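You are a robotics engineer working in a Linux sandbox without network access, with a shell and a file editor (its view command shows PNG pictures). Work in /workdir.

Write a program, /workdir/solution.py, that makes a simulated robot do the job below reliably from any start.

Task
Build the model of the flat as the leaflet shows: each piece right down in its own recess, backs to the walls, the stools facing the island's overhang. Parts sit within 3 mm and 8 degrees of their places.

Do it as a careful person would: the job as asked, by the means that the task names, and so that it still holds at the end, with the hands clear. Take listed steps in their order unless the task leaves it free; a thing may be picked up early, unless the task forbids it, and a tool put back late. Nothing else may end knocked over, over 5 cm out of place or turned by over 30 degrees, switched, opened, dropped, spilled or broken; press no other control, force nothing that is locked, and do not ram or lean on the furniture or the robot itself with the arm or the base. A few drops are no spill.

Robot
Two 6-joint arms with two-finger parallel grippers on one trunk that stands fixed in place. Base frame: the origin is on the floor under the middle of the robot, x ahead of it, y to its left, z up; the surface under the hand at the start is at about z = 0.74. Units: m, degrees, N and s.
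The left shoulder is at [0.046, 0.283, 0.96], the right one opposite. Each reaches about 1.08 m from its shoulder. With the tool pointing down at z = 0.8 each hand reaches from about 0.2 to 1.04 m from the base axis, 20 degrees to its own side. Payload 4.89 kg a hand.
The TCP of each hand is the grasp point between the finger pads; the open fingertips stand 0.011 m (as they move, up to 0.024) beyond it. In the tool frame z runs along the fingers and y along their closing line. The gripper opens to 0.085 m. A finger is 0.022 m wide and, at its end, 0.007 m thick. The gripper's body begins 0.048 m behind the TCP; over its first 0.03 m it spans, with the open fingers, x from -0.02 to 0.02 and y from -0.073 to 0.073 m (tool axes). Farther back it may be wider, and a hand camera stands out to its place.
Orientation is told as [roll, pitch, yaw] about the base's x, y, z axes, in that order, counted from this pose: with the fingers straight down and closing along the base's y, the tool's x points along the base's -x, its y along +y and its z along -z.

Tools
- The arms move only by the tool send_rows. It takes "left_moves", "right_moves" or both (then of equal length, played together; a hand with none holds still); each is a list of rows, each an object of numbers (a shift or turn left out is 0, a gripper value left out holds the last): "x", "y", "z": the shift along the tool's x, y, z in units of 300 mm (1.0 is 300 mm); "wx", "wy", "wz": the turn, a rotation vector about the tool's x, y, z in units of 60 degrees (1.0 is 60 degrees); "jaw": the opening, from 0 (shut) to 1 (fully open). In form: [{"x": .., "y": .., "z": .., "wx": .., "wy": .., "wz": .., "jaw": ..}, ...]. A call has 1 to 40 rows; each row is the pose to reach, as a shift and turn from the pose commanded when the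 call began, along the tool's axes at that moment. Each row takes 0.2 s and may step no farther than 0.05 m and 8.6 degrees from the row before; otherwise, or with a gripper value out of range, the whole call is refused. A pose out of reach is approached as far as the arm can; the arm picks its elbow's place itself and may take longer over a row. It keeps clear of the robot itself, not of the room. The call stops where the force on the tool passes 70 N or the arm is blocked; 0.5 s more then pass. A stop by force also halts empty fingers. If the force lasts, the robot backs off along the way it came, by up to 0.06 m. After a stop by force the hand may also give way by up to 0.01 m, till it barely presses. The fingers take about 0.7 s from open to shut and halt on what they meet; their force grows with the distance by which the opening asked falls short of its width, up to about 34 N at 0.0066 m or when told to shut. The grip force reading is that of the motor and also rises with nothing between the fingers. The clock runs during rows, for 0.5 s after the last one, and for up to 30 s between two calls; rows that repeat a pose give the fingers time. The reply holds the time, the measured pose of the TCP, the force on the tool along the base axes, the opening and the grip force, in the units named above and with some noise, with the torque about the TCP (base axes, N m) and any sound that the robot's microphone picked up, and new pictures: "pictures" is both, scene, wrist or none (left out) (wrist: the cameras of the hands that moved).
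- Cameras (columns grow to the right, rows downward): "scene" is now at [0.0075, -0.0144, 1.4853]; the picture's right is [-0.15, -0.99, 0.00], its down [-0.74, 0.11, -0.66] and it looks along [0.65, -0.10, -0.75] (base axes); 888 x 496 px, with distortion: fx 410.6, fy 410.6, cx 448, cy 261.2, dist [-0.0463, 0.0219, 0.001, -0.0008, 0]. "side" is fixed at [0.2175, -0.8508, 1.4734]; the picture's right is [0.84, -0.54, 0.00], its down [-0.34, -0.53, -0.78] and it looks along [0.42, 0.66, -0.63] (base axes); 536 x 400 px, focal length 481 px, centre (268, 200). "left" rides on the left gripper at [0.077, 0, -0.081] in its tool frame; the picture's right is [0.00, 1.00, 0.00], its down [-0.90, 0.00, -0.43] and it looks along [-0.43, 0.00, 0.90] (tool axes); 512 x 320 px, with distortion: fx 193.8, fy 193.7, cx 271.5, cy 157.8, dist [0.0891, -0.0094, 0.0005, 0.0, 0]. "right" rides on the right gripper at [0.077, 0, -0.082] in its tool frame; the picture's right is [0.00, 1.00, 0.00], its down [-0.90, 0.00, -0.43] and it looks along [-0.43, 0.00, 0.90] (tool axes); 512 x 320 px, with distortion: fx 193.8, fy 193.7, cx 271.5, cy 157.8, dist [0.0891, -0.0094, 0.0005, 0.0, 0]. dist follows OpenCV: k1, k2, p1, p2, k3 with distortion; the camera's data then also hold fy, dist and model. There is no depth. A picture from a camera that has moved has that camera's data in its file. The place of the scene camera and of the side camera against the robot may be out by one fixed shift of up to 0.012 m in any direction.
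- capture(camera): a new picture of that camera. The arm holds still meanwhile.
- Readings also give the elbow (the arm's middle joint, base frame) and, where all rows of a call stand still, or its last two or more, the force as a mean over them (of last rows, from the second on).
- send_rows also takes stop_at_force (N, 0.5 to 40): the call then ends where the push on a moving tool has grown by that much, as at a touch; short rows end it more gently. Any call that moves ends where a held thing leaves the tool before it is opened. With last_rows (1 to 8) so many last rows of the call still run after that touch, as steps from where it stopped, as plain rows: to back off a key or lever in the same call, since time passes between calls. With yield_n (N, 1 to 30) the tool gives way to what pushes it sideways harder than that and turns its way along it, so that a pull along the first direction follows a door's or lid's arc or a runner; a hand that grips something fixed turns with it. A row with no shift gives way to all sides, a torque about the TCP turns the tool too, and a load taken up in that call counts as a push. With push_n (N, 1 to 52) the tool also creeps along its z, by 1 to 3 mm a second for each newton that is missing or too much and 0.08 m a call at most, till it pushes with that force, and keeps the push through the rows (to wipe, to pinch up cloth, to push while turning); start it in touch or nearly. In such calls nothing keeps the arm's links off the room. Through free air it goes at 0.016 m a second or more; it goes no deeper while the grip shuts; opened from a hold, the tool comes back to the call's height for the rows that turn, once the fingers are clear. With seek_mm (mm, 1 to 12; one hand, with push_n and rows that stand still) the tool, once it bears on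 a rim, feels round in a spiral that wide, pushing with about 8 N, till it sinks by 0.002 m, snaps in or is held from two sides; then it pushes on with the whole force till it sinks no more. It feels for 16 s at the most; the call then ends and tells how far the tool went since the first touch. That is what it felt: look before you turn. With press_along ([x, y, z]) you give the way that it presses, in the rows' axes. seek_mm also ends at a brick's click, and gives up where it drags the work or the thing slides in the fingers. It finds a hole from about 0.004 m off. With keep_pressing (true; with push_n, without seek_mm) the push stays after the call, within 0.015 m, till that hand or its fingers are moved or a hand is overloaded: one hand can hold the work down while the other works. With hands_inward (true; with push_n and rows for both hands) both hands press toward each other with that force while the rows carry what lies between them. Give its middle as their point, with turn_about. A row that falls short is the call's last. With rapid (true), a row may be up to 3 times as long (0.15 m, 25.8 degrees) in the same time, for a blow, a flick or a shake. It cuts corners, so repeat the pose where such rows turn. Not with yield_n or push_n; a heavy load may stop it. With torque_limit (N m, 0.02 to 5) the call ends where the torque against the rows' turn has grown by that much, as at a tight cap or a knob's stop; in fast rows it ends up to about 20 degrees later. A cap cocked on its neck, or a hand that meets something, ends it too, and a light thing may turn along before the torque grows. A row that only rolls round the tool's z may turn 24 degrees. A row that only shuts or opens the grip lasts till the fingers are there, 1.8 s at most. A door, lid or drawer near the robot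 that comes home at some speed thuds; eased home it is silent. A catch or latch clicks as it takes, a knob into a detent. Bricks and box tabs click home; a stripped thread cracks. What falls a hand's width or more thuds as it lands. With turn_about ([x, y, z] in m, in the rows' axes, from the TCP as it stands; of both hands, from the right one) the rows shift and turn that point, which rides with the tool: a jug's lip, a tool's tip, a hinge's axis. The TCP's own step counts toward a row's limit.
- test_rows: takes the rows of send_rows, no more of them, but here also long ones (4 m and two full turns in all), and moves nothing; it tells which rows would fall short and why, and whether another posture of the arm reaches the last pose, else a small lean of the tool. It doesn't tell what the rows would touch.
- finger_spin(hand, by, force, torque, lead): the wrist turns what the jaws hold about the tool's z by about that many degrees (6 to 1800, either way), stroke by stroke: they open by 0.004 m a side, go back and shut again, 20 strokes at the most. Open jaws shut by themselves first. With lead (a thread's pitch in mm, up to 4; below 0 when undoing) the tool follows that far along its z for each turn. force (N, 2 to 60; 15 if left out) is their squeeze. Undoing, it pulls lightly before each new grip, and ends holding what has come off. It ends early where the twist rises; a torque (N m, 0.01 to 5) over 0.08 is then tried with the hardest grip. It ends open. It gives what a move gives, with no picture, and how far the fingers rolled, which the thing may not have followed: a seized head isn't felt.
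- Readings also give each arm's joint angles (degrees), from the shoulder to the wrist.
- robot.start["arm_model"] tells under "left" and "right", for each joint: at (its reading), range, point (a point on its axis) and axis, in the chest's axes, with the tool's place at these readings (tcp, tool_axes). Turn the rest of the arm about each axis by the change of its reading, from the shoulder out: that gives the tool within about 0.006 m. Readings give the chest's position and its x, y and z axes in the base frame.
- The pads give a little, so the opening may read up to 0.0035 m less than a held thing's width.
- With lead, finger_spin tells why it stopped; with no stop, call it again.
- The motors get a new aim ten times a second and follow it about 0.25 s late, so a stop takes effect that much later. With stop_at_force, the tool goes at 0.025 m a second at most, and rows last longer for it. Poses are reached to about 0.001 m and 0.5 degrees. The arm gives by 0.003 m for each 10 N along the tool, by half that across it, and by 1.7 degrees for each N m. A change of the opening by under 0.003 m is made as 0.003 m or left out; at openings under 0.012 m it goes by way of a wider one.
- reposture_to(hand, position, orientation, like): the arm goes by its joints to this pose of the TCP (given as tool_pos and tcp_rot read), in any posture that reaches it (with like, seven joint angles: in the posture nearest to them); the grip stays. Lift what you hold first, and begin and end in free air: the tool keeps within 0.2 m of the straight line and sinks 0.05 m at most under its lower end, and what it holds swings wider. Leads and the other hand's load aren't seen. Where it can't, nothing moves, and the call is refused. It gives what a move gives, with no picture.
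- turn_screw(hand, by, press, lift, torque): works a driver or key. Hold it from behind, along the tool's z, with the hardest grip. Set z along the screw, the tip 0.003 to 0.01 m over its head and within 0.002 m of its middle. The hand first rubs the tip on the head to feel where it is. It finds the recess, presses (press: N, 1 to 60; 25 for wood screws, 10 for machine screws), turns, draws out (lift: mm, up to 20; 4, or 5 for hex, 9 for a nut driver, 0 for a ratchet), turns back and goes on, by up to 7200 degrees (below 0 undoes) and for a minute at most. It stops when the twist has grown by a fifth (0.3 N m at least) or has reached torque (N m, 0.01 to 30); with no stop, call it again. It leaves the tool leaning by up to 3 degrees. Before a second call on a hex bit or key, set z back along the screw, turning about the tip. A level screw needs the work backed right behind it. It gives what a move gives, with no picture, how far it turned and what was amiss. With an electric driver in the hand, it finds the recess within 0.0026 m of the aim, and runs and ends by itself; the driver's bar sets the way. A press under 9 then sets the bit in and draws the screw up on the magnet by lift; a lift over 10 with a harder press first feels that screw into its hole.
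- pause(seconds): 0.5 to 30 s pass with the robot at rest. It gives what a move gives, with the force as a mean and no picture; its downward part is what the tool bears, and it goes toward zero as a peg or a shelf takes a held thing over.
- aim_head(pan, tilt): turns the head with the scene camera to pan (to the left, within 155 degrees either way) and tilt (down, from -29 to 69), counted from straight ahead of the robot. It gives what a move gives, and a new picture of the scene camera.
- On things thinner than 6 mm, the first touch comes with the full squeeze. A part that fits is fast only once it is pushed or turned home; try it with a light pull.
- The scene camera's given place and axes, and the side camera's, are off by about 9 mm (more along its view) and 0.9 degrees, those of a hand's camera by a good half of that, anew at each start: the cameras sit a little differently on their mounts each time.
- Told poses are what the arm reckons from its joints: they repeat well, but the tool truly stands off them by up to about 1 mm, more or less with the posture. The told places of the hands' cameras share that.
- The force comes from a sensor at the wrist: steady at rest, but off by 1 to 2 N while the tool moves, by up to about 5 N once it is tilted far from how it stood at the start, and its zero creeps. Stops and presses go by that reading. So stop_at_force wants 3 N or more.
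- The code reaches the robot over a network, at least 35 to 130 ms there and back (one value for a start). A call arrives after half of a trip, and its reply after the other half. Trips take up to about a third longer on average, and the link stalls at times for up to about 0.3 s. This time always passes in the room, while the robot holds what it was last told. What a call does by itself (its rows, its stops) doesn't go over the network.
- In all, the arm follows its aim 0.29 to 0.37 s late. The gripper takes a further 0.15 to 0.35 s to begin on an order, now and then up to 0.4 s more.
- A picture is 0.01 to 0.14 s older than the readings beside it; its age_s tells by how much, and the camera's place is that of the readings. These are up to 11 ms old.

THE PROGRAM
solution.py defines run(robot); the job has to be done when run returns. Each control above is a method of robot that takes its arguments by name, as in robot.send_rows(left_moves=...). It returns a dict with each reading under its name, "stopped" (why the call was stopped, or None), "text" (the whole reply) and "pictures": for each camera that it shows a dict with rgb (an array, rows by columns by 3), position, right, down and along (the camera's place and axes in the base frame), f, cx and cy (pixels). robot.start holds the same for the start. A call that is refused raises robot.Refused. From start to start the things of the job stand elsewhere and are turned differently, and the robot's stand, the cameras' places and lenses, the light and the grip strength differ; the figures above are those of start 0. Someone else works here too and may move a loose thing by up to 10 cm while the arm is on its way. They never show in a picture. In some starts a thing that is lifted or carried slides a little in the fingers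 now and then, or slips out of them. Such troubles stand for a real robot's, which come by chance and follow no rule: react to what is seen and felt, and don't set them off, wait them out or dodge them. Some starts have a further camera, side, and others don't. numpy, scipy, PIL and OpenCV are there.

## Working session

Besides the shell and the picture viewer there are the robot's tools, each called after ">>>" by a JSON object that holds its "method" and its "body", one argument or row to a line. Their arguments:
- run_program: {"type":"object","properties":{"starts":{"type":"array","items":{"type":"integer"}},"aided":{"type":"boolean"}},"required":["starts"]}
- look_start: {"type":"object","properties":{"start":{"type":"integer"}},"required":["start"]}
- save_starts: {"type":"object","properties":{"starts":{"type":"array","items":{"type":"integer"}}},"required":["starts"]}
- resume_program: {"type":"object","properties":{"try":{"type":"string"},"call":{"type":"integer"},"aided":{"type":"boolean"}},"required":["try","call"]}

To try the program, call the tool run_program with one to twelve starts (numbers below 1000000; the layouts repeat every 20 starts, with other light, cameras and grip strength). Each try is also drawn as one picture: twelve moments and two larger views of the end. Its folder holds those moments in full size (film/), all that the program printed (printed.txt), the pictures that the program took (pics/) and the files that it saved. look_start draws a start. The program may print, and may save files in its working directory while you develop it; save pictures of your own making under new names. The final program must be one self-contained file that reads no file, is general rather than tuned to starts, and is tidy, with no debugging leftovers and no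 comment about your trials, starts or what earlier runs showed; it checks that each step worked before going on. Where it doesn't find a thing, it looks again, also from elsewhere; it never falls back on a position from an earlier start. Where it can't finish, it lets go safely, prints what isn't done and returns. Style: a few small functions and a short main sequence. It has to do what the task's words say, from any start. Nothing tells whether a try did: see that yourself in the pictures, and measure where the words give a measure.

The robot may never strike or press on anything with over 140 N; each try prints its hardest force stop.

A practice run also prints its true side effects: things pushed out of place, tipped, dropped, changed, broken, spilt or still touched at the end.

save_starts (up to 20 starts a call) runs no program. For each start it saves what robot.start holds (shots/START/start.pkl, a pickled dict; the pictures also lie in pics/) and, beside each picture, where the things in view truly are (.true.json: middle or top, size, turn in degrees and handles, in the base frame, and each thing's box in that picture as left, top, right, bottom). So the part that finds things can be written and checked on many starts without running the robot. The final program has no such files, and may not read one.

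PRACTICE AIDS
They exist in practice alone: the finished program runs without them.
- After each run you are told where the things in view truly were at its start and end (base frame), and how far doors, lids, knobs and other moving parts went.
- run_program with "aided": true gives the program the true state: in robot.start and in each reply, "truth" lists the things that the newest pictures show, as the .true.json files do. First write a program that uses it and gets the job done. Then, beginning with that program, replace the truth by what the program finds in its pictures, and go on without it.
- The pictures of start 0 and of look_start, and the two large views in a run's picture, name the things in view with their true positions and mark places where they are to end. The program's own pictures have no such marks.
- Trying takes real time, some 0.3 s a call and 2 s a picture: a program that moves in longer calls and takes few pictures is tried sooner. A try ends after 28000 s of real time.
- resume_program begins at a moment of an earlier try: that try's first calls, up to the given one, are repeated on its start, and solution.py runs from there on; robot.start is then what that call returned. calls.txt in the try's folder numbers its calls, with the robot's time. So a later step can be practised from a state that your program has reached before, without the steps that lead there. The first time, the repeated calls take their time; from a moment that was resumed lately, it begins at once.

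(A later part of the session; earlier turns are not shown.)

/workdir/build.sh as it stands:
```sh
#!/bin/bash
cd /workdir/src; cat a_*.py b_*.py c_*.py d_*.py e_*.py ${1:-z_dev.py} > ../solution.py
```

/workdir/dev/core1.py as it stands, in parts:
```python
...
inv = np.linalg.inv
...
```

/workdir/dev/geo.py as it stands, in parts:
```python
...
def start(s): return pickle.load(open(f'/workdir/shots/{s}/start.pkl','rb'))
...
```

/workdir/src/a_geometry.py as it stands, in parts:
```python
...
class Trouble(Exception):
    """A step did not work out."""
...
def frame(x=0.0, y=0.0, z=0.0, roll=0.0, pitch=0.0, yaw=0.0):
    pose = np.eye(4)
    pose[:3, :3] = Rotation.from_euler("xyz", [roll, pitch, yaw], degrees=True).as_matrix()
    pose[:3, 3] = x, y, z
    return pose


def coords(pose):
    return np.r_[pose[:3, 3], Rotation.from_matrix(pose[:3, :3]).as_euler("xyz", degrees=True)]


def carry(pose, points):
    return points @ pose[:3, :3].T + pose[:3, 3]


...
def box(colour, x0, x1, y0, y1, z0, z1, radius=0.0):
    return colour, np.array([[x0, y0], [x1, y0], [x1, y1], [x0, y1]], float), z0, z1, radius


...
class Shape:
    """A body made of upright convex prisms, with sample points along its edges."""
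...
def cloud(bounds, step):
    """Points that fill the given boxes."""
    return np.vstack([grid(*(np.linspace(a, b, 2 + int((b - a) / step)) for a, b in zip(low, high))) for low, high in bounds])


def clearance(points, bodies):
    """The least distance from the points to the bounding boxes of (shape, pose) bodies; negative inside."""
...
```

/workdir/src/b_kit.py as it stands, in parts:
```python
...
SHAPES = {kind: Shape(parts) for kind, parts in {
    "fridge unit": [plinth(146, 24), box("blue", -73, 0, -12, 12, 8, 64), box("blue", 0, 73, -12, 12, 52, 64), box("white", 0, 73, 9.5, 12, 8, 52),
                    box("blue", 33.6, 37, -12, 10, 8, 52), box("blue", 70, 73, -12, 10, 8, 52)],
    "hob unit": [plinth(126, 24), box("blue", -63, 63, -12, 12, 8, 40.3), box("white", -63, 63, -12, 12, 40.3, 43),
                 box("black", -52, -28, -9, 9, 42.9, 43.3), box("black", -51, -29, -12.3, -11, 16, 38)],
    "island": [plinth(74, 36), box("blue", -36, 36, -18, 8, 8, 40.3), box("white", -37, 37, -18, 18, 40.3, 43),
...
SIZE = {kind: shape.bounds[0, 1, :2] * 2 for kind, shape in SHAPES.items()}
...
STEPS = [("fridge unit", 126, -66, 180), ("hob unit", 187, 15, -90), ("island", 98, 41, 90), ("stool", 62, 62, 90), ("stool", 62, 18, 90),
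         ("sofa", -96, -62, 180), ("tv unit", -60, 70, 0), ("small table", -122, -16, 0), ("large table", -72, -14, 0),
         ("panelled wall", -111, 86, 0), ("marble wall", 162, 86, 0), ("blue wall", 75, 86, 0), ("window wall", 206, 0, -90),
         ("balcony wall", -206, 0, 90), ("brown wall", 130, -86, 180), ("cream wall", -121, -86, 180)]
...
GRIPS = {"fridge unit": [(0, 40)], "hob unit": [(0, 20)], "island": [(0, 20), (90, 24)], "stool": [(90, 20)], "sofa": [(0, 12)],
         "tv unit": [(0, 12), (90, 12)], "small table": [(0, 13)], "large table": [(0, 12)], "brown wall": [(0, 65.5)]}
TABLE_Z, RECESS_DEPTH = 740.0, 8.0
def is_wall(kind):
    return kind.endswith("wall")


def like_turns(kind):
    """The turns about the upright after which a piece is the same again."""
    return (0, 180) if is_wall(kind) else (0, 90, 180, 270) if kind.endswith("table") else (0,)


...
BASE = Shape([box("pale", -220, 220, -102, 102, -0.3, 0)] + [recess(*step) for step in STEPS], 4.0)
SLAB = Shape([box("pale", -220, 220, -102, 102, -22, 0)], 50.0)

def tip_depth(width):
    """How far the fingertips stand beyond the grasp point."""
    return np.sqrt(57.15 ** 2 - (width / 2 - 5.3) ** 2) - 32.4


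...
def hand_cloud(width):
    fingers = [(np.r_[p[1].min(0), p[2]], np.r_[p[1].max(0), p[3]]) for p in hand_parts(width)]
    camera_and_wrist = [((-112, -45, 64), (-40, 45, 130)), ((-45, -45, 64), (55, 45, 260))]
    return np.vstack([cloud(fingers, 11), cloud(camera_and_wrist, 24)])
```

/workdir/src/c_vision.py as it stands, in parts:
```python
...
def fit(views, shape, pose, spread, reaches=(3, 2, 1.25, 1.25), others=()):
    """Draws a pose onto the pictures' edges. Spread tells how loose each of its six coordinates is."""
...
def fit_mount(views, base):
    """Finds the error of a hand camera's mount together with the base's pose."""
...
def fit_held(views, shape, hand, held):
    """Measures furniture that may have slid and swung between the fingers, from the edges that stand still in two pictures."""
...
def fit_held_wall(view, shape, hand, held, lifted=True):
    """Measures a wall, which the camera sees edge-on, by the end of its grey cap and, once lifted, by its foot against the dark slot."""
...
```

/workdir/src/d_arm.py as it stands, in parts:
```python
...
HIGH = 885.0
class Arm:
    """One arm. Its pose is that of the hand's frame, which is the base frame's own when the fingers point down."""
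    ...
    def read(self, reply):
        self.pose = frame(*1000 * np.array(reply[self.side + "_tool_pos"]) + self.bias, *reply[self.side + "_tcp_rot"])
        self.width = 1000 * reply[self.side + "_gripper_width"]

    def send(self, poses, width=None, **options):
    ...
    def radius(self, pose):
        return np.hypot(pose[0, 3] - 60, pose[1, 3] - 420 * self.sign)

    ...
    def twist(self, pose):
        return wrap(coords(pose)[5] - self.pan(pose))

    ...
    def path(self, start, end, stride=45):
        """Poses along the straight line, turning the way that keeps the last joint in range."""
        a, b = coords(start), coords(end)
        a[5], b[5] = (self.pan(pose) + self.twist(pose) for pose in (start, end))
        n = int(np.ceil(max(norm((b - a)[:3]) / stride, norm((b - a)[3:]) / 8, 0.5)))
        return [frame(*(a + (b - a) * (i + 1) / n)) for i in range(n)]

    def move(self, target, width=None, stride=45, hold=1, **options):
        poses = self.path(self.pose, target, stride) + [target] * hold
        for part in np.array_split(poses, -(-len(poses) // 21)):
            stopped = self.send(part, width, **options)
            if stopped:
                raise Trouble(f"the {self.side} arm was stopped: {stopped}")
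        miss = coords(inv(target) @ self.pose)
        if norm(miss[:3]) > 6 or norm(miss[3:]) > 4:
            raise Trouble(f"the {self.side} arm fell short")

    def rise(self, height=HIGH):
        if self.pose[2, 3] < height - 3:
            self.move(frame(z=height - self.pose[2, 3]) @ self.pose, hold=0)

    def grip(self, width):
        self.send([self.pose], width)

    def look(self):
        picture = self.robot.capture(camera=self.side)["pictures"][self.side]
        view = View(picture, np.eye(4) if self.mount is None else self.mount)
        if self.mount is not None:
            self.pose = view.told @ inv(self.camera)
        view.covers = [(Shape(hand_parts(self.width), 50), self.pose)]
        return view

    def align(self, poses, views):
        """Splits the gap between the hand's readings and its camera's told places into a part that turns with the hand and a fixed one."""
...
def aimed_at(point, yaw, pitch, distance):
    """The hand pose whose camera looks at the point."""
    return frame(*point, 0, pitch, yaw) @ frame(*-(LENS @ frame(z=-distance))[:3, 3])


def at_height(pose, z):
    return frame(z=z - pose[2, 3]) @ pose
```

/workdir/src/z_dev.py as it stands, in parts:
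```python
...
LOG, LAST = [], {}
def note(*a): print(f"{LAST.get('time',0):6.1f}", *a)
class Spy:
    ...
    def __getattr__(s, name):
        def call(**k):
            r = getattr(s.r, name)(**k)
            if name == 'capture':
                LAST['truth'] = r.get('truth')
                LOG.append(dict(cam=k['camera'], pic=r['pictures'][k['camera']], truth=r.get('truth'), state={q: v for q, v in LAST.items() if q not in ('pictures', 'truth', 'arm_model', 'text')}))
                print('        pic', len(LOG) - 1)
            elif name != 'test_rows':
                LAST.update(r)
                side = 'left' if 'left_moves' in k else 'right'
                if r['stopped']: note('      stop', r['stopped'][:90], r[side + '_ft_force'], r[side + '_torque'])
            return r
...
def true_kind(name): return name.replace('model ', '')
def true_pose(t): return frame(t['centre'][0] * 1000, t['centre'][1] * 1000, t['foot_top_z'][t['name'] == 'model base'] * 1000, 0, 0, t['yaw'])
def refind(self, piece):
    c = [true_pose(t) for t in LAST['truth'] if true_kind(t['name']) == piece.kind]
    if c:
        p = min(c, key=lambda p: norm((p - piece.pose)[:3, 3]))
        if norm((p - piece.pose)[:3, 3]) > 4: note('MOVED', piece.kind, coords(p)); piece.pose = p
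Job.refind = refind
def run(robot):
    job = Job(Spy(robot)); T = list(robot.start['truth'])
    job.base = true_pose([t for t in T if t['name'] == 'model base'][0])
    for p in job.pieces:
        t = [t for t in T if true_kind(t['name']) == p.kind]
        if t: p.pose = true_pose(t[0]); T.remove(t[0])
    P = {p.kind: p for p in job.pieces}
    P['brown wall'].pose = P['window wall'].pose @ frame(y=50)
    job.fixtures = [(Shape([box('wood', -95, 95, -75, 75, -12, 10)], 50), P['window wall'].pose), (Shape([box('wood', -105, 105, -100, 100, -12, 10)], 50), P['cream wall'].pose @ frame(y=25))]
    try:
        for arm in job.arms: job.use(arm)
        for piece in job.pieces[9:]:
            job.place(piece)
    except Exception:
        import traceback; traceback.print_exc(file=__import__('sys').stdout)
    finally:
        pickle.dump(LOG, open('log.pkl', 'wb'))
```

View /workdir/view/a.png

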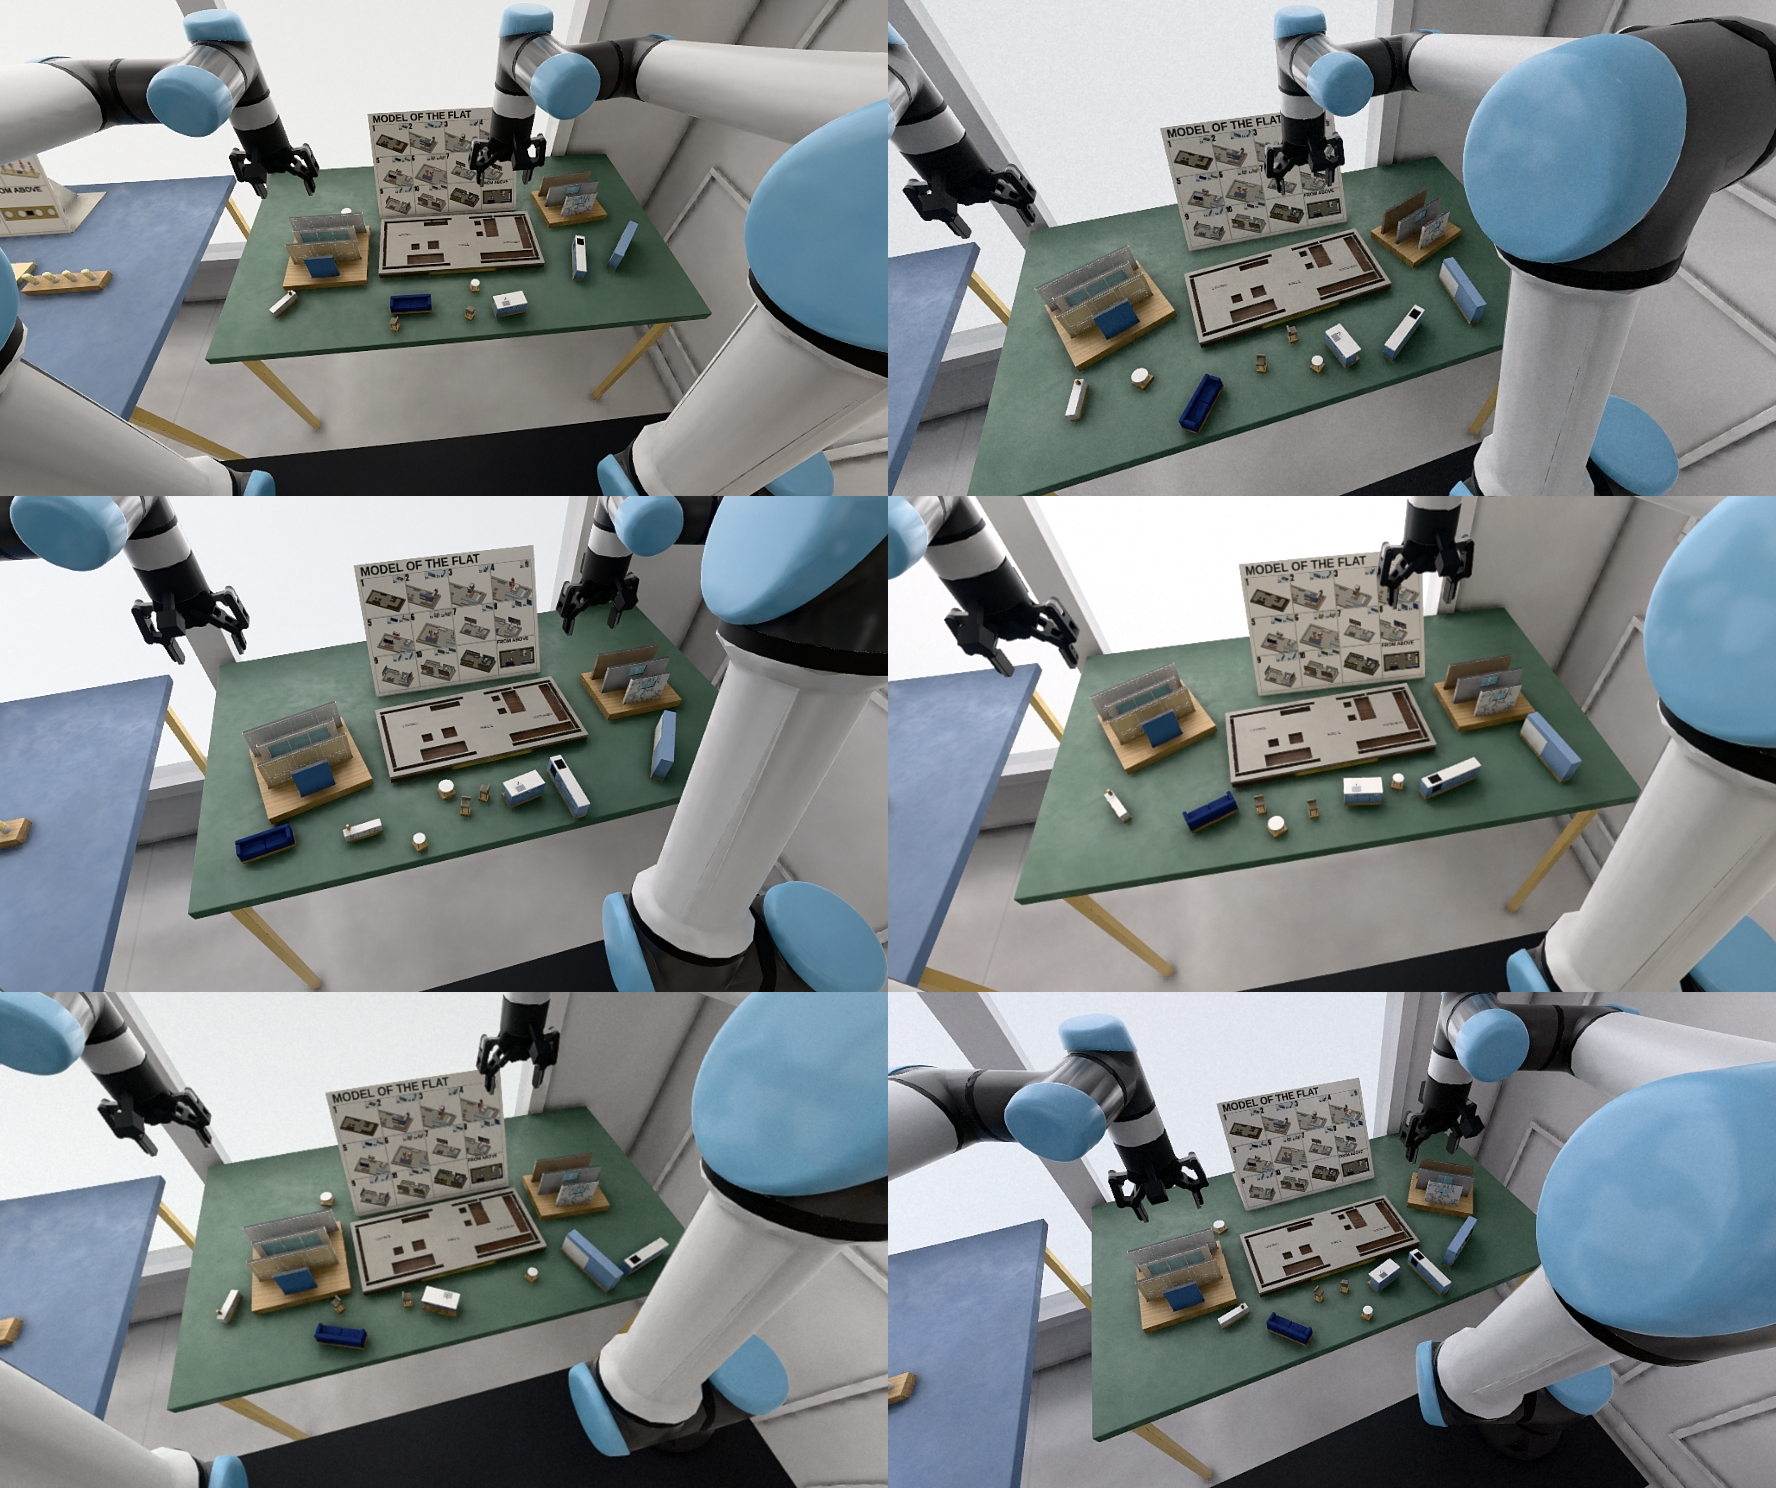

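```bash
cd /workdir; cat > src/e_job.py <<'E'
# ---------------------------------------------------------------- the job

@dataclass(eq=False)
class Piece:
    kind: str
    recess: np.ndarray
    pose: np.ndarray = None
    placed: bool = False


class Job:
    def __init__(self, robot):
        self.robot = robot
        self.arms = [Arm(robot, "right"), Arm(robot, "left")]
        self.pieces = [Piece(kind, frame(x, y, 0, 0, 0, yaw)) for kind, x, y, yaw in STEPS]
        self.base, self.leaflet, self.fixtures = None, None, []

    def seat(self, piece):
        return self.base @ piece.recess @ frame(z=-RECESS_DEPTH)

    def bodies(self, but=None):
        """All that is known to stand on the table or the base, as (shape, pose)."""
        pieces = [(SHAPES[p.kind], self.seat(p) if p.placed else p.pose) for p in self.pieces if p is not but and p.pose is not None]
        return pieces + self.fixtures + [(LEAFLET, self.leaflet)]

    def travel(self, arm, target, width=None, load=np.zeros((0, 3)), hold=2):
        """Takes the hand and its load to the target, by a detour toward the robot where the leaflet is in the way."""
        points = np.vstack([hand_cloud(arm.width), load])
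        ways = [[target]] + [[frame(-back) @ arm.pose, frame(-back) @ target, target] for back in (60, 120, 180)]
        ways = [[pose for a, b in zip([arm.pose] + way, way) for pose in arm.path(a, b)] for way in ways]
        rooms = [min(clearance(carry(pose, points), [(LEAFLET, self.leaflet)]) for pose in way) for way in ways]
        way = ways[int(np.argmax(np.minimum(rooms, 20)))]
        if way is not ways[0]: note("detour", rooms)
        arm.follow(way + [target] * hold, width)

    def calibrate(self, arm):
        poses, views = [], []
        point = (self.base @ frame(-90 * arm.sign, -15))[:3, 3]
        for yaw, pitch, distance in ((0, 0, 300), (-80 * arm.sign, 10, 270), (0, -15, 260), (80 * arm.sign, 15, 270)):
            self.travel(arm, aimed_at(point, yaw, pitch, distance), 85)
            poses.append(arm.pose)
            views.append(arm.look())
        arm.align(poses, views)
        mount, base, agree = fit_mount(views, self.base)
        note("mount", arm.side, coords(mount), coords(base), agree, coords(arm.camera), arm.bias)
        arm.mount, self.base = mount, base

    def park(self, arm):
        place = frame(330, 560 * arm.sign, 1060)
        if norm((arm.pose - place)[:3, 3]) > 20:
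            arm.rise(920)
            self.travel(arm, place, hold=0)

    def use(self, arm):
        for other in self.arms:
            if other is not arm:
                self.park(other)

    def choose_grip(self, piece):
        """The arm, the piece's pose, its pose in the hand and the opening that leave most room at the pick and at the recess."""
        kind, options = piece.kind, []
        length = SIZE[kind][0]
        around, placed = self.bodies(piece) + [(SLAB, self.base)], [(SHAPES[p.kind], self.seat(p)) for p in self.pieces if p.placed]
        shifts = [max(0, length / 2 - 48)] if is_wall(kind) else [0, -length / 5, length / 5] if length > 60 else [0]
        for (turn, tip), flip, like, shift, play in product(GRIPS.get(kind, [(0, 60)]), (0, 180), like_turns(kind), shifts, (14, 7)):
            if turn and shift:
                continue
            width, pose = SIZE[kind][0 if turn else 1], piece.pose @ frame(yaw=like)
            opening = min(85, width + play)
            hand = frame(z=tip, yaw=turn + flip) @ frame(-shift, 0, tip_depth(width))
            points = hand_cloud(opening)
            room = min(clearance(carry(pose @ hand, points), around) + play / 4, clearance(carry(self.seat(piece) @ hand, hand_cloud(width + 6)), placed) + 4, 8)
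            for arm in self.arms:
                ends = pose @ hand, self.seat(piece) @ hand
                if all(map(arm.reaches, ends)):
                    strain = sum(max(0, arm.radius(end) - 820) / 100 + (arm.twist(end) / 170) ** 2 for end in ends) + 0.5 * (arm.pose[2, 3] > 1050)
                    options.append((2 * room + play / 7 - strain - abs(shift) / 8 - (turn > 0), arm, pose, inv(hand), opening, room))
        if not options:
            raise Trouble("no arm reaches both the piece and its recess")
        return max(options, key=lambda option: option[0])[1:]

    def track(self, piece, view):
        lean = 1.5 if is_wall(piece.kind) else 0.05
        pose, agree = fit([view], SHAPES[piece.kind], piece.pose, [5, 5, 0.2, lean, 0.05, 5], (4, 3, 2, 1.25, 1.25), self.bodies(piece) + [(SLAB, self.base)])
        note("track", piece.kind, coords(pose), agree)
        piece.pose = pose

    def pick(self, piece):
        shape = SHAPES[piece.kind]
        for _ in range(4):
            arm, piece.pose, held, opening, room = self.choose_grip(piece)
            note("grip", piece.kind, arm.side, coords(held), opening, room)
            self.use(arm)
            before = piece.pose
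            self.travel(arm, at_height(before @ inv(held), HIGH + 20 * is_wall(piece.kind)), max(opening, 50))
            view = arm.look()
            self.refind(piece)
            self.track(piece, view)
            if norm((piece.pose - before)[:3, 3]) < 6:
                break
        arm.move(at_height(piece.pose @ inv(held), piece.pose[2, 3] + shape.high[2] + 32), opening, hold=2)
        self.track(piece, arm.look())
        arm.move(piece.pose @ inv(held), stride=5, stop_at_force=6)
        arm.grip(0)
        view = arm.look()
        held[[0, 2], 3] = (inv(arm.pose) @ piece.pose)[[0, 2], 3]
        if is_wall(piece.kind):
            held, agree = fit_held_wall(view, shape, arm.pose, held, lifted=False)
        else:
            pose, agree = fit([view], shape, arm.pose @ held, [1, 1, 0.1, 0.05, 0.05, 0.5], (2, 1.25, 1.25))
            held = inv(arm.pose) @ pose
        note("shut", arm.width, coords(held), agree)
        return arm, held

    def measure(self, arm, piece, gripped):
        """One picture gives the piece in the hand and the recess below it."""
        earlier, view, shape = arm.view, arm.look(), SHAPES[piece.kind]
        held, agree = fit_held_wall(view, shape, arm.pose, gripped) if is_wall(piece.kind) else fit_held([earlier, view], shape, arm.pose, gripped)
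        others = self.bodies(piece) + [(shape, arm.pose @ held)]
        self.base, agree2 = fit([view], BASE, self.base, [4, 4, 0.02, 0.003, 0.003, 1], (6, 4, 3, 2, 1.25), others)
        near, agree3 = fit([view], BASE, self.base, [1, 1, 0.3, 0.1, 0.1, 0.3], (1.25,), others)
        note("held", coords(held), round(agree, 2), "base", coords(self.base)[[0, 1, 5]], round(agree2, 2), coords(inv(self.base @ piece.recess) @ near @ piece.recess), round(agree3, 2))
        return held, near @ piece.recess

    def hover(self, arm, piece, held, height):
        """The hand pose that holds the piece level over its recess; a wall's foot then shows against the slot."""
        pose = self.base @ piece.recess @ frame(z=height) @ inv(held)
        if is_wall(piece.kind):
            _, aside, above = (inv(held) @ arm.camera @ arm.mount)[:3, 3]
            pose = pose @ held @ frame(y=aside * height / above) @ inv(held)
        return pose

    def insert(self, arm, piece, held, recess):
        """Dips one corner into the recess, slides it into the recess's corner, and rights the piece while it sinks."""
        length, width = SIZE[piece.kind]
        end = -1 if held[0, 0] > -0.5 else 1
        corner = frame(end * length / 2, width / 2, 0)
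        roll, pitch = (11, 2.5) if is_wall(piece.kind) else (7, np.clip(np.degrees(5.5 / length), 2, 7))

        def hand(inside_x, inside_y, z, rolled=1.0, pitched=1.0):
            return recess @ corner @ frame(-end * inside_x, -inside_y, z, -roll * rolled, end * pitch * pitched) @ inv(held @ corner)

        def height(tag):
            c = coords(inv(recess @ corner) @ arm.pose @ held @ corner)
            note("   ", tag, c * [-end, -1, 1, 1, 1, 1])
            return c[2]

        arm.send(arm.path(arm.pose, hand(2.5, 2.5, 9)) + [hand(2.5, 2.5, z) for z in (7, 5, 4, 3, 2, 1, 0, -1, -2, -3, -4)], stop_at_force=3)
        z = height("touch")
        held = frame(z=-max(0, z + 0.5)) @ held
        z, low = min(z, -0.5) - 0.6, 2.5 - RECESS_DEPTH
        slide = [hand(inside, inside, z) for inside in (1.5, 0.5, -0.5, -1.5, -1.5)]
        sink = [hand(-1.5, -1.5, z + (low - z) * t, 1 - t) for t in (0.2, 0.4, 0.6, 0.8, 1)]
        right = [hand(-1.5, -1.5 + t, low, 0, 1 - t) for t in (0.25, 0.5, 0.75, 1)]
        if arm.send(slide + sink + right, stop_at_force=12):
            height("jam")
            return False
        height("righted")
        arm.send([hand(-0.7, -0.5, low - k, 0, 0) for k in range(1, 8)], stop_at_force=7)
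        return height("down") < 2 - RECESS_DEPTH

    def set_in(self, arm, piece, gripped):
        shape, held = SHAPES[piece.kind], gripped
        high, low = (112, 18) if is_wall(piece.kind) else (95, 14)
        arm.move(frame(z=25) @ arm.pose, stride=12, hold=0)
        for _ in range(3):
            arm.rise(self.base[2, 3] + high - held[2, 3])
            self.travel(arm, self.hover(arm, piece, held, high), load=carry(held, cloud([(shape.low, shape.high)], 20)))
            held, recess = self.measure(arm, piece, gripped)
            arm.move(self.hover(arm, piece, held, 80), hold=0)
            arm.move(self.hover(arm, piece, held, low), stride=5, hold=2, stop_at_force=6)
            held, recess = self.measure(arm, piece, gripped)
            if self.insert(arm, piece, held, recess):
                return
            arm.move(frame(z=20) @ arm.pose, stride=6, hold=0)
        raise Trouble("it does not go into its recess")

    def place(self, piece):
        arm, held = self.pick(piece)
        self.set_in(arm, piece, held)
        arm.grip(arm.width + 8)
        arm.move(frame(z=40) @ arm.pose, stride=15, hold=0)
        above = at_height(arm.pose, HIGH + 20 * is_wall(piece.kind))
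        arm.move(frame(*-45 * is_wall(piece.kind) * self.seat(piece)[:3, 1]) @ above, 85 if is_wall(piece.kind) else 60, hold=2)
        piece.placed = True
        view = arm.look()
        self.base, agree = fit([view], BASE, self.base, [4, 4, 0.02, 0.003, 0.003, 1], (6, 4, 3, 2, 1.25), self.bodies())
        pose, agree2 = fit([view], SHAPES[piece.kind], self.seat(piece), [0.5, 0.5, 2, 1, 1, 0.5], others=self.bodies(piece) + [(SLAB, self.base)])
        note("after", coords(self.base)[[0, 1, 5]], round(agree, 2), coords(inv(self.seat(piece)) @ pose), round(agree2, 2))


E
python - <<'E'
p='/workdir/src/d_arm.py'; s=open(p).read()
s=s.replace('''    def move(self, target, width=None, stride=45, hold=1, **options):
        poses = self.path(self.pose, target, stride) + [target] * hold
        for part''','''    def move(self, target, width=None, stride=45, hold=1, **options):
        self.follow(self.path(self.pose, target, stride) + [target] * hold, width, **options)

    def follow(self, poses, width=None, **options):
        for part''').replace("miss = coords(inv(target) @ self.pose)","miss = coords(inv(poses[-1]) @ self.pose)")
s=s.replace('''self.pose)]
        return view''','''self.pose)]
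        self.view = view
        return view''')
open(p,'w').write(s)
p='/workdir/src/b_kit.py'; s=open(p).read()
s=s.replace('''

def tip_depth''','''LEAFLET = Shape([box("pale", -215, 215, 0, 300, -10, 0)], 10.0)


def tip_depth''')
open(p,'w').write(s)
p='/workdir/src/z_dev.py'; s=open(p).read()
i=s.index("def run(robot)")
s=s[:i]+'''def run(robot):
    job = Job(Spy(robot)); T = list(robot.start['truth'])
    job.base = true_pose([t for t in T if t['name'] == 'model base'][0])
    job.leaflet = job.base @ frame(0, 170, -22, 62)
    try:
        for arm in job.arms: job.park(arm)
        T = list(job.robot.capture(camera='scene')['truth'])
        for t in robot.start['truth']:
            if t not in T: T.append(t)
        for p in job.pieces:
            t = [t for t in T if true_kind(t['name']) == p.kind]
            if t: p.pose = true_pose(t[0]); T.remove(t[0])
        P = {p.kind: p for p in job.pieces}
        P['brown wall'].pose = P['window wall'].pose @ frame(y=50)
        job.fixtures = [(Shape([box('wood', -95, 95, -75, 75, -12, 10)], 50), P['window wall'].pose), (Shape([box('wood', -105, 105, -100, 100, -12, 10)], 50), P['cream wall'].pose @ frame(y=25))]
        for arm in job.arms[::-1]:
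            job.use(arm); job.calibrate(arm)
        for piece in job.pieces:
            try:
                job.place(piece)
            except Trouble as e:
                note('TROUBLE', piece.kind, e)
                arm = min(job.arms, key=lambda a: a.pose[2, 3])
                arm.look()
                if arm.width > 4 and LAST[arm.side + '_grip_force'] > 10:
                    raise
                arm.rise(); arm.grip(85); arm.look(); job.robot.capture(camera='scene')
                note('TRUTH', [t for t in LAST['truth'] if true_kind(t['name']) == piece.kind])
        for arm in job.arms: job.park(arm)
        job.robot.capture(camera='scene')
    except Exception:
        import traceback; traceback.print_exc(file=__import__('sys').stdout)
    finally:
        pickle.dump(LOG, open('log.pkl', 'wb'))
        print('.' * 3000)
'''
s=s.replace("r['stopped'][:90]","r['stopped'][:170]")
s=s.replace("        print('.' * 3000)\n","")
open(p,'w').write(s)
E
./build.sh; python -c "import solution"
```

```text
(no output)
```

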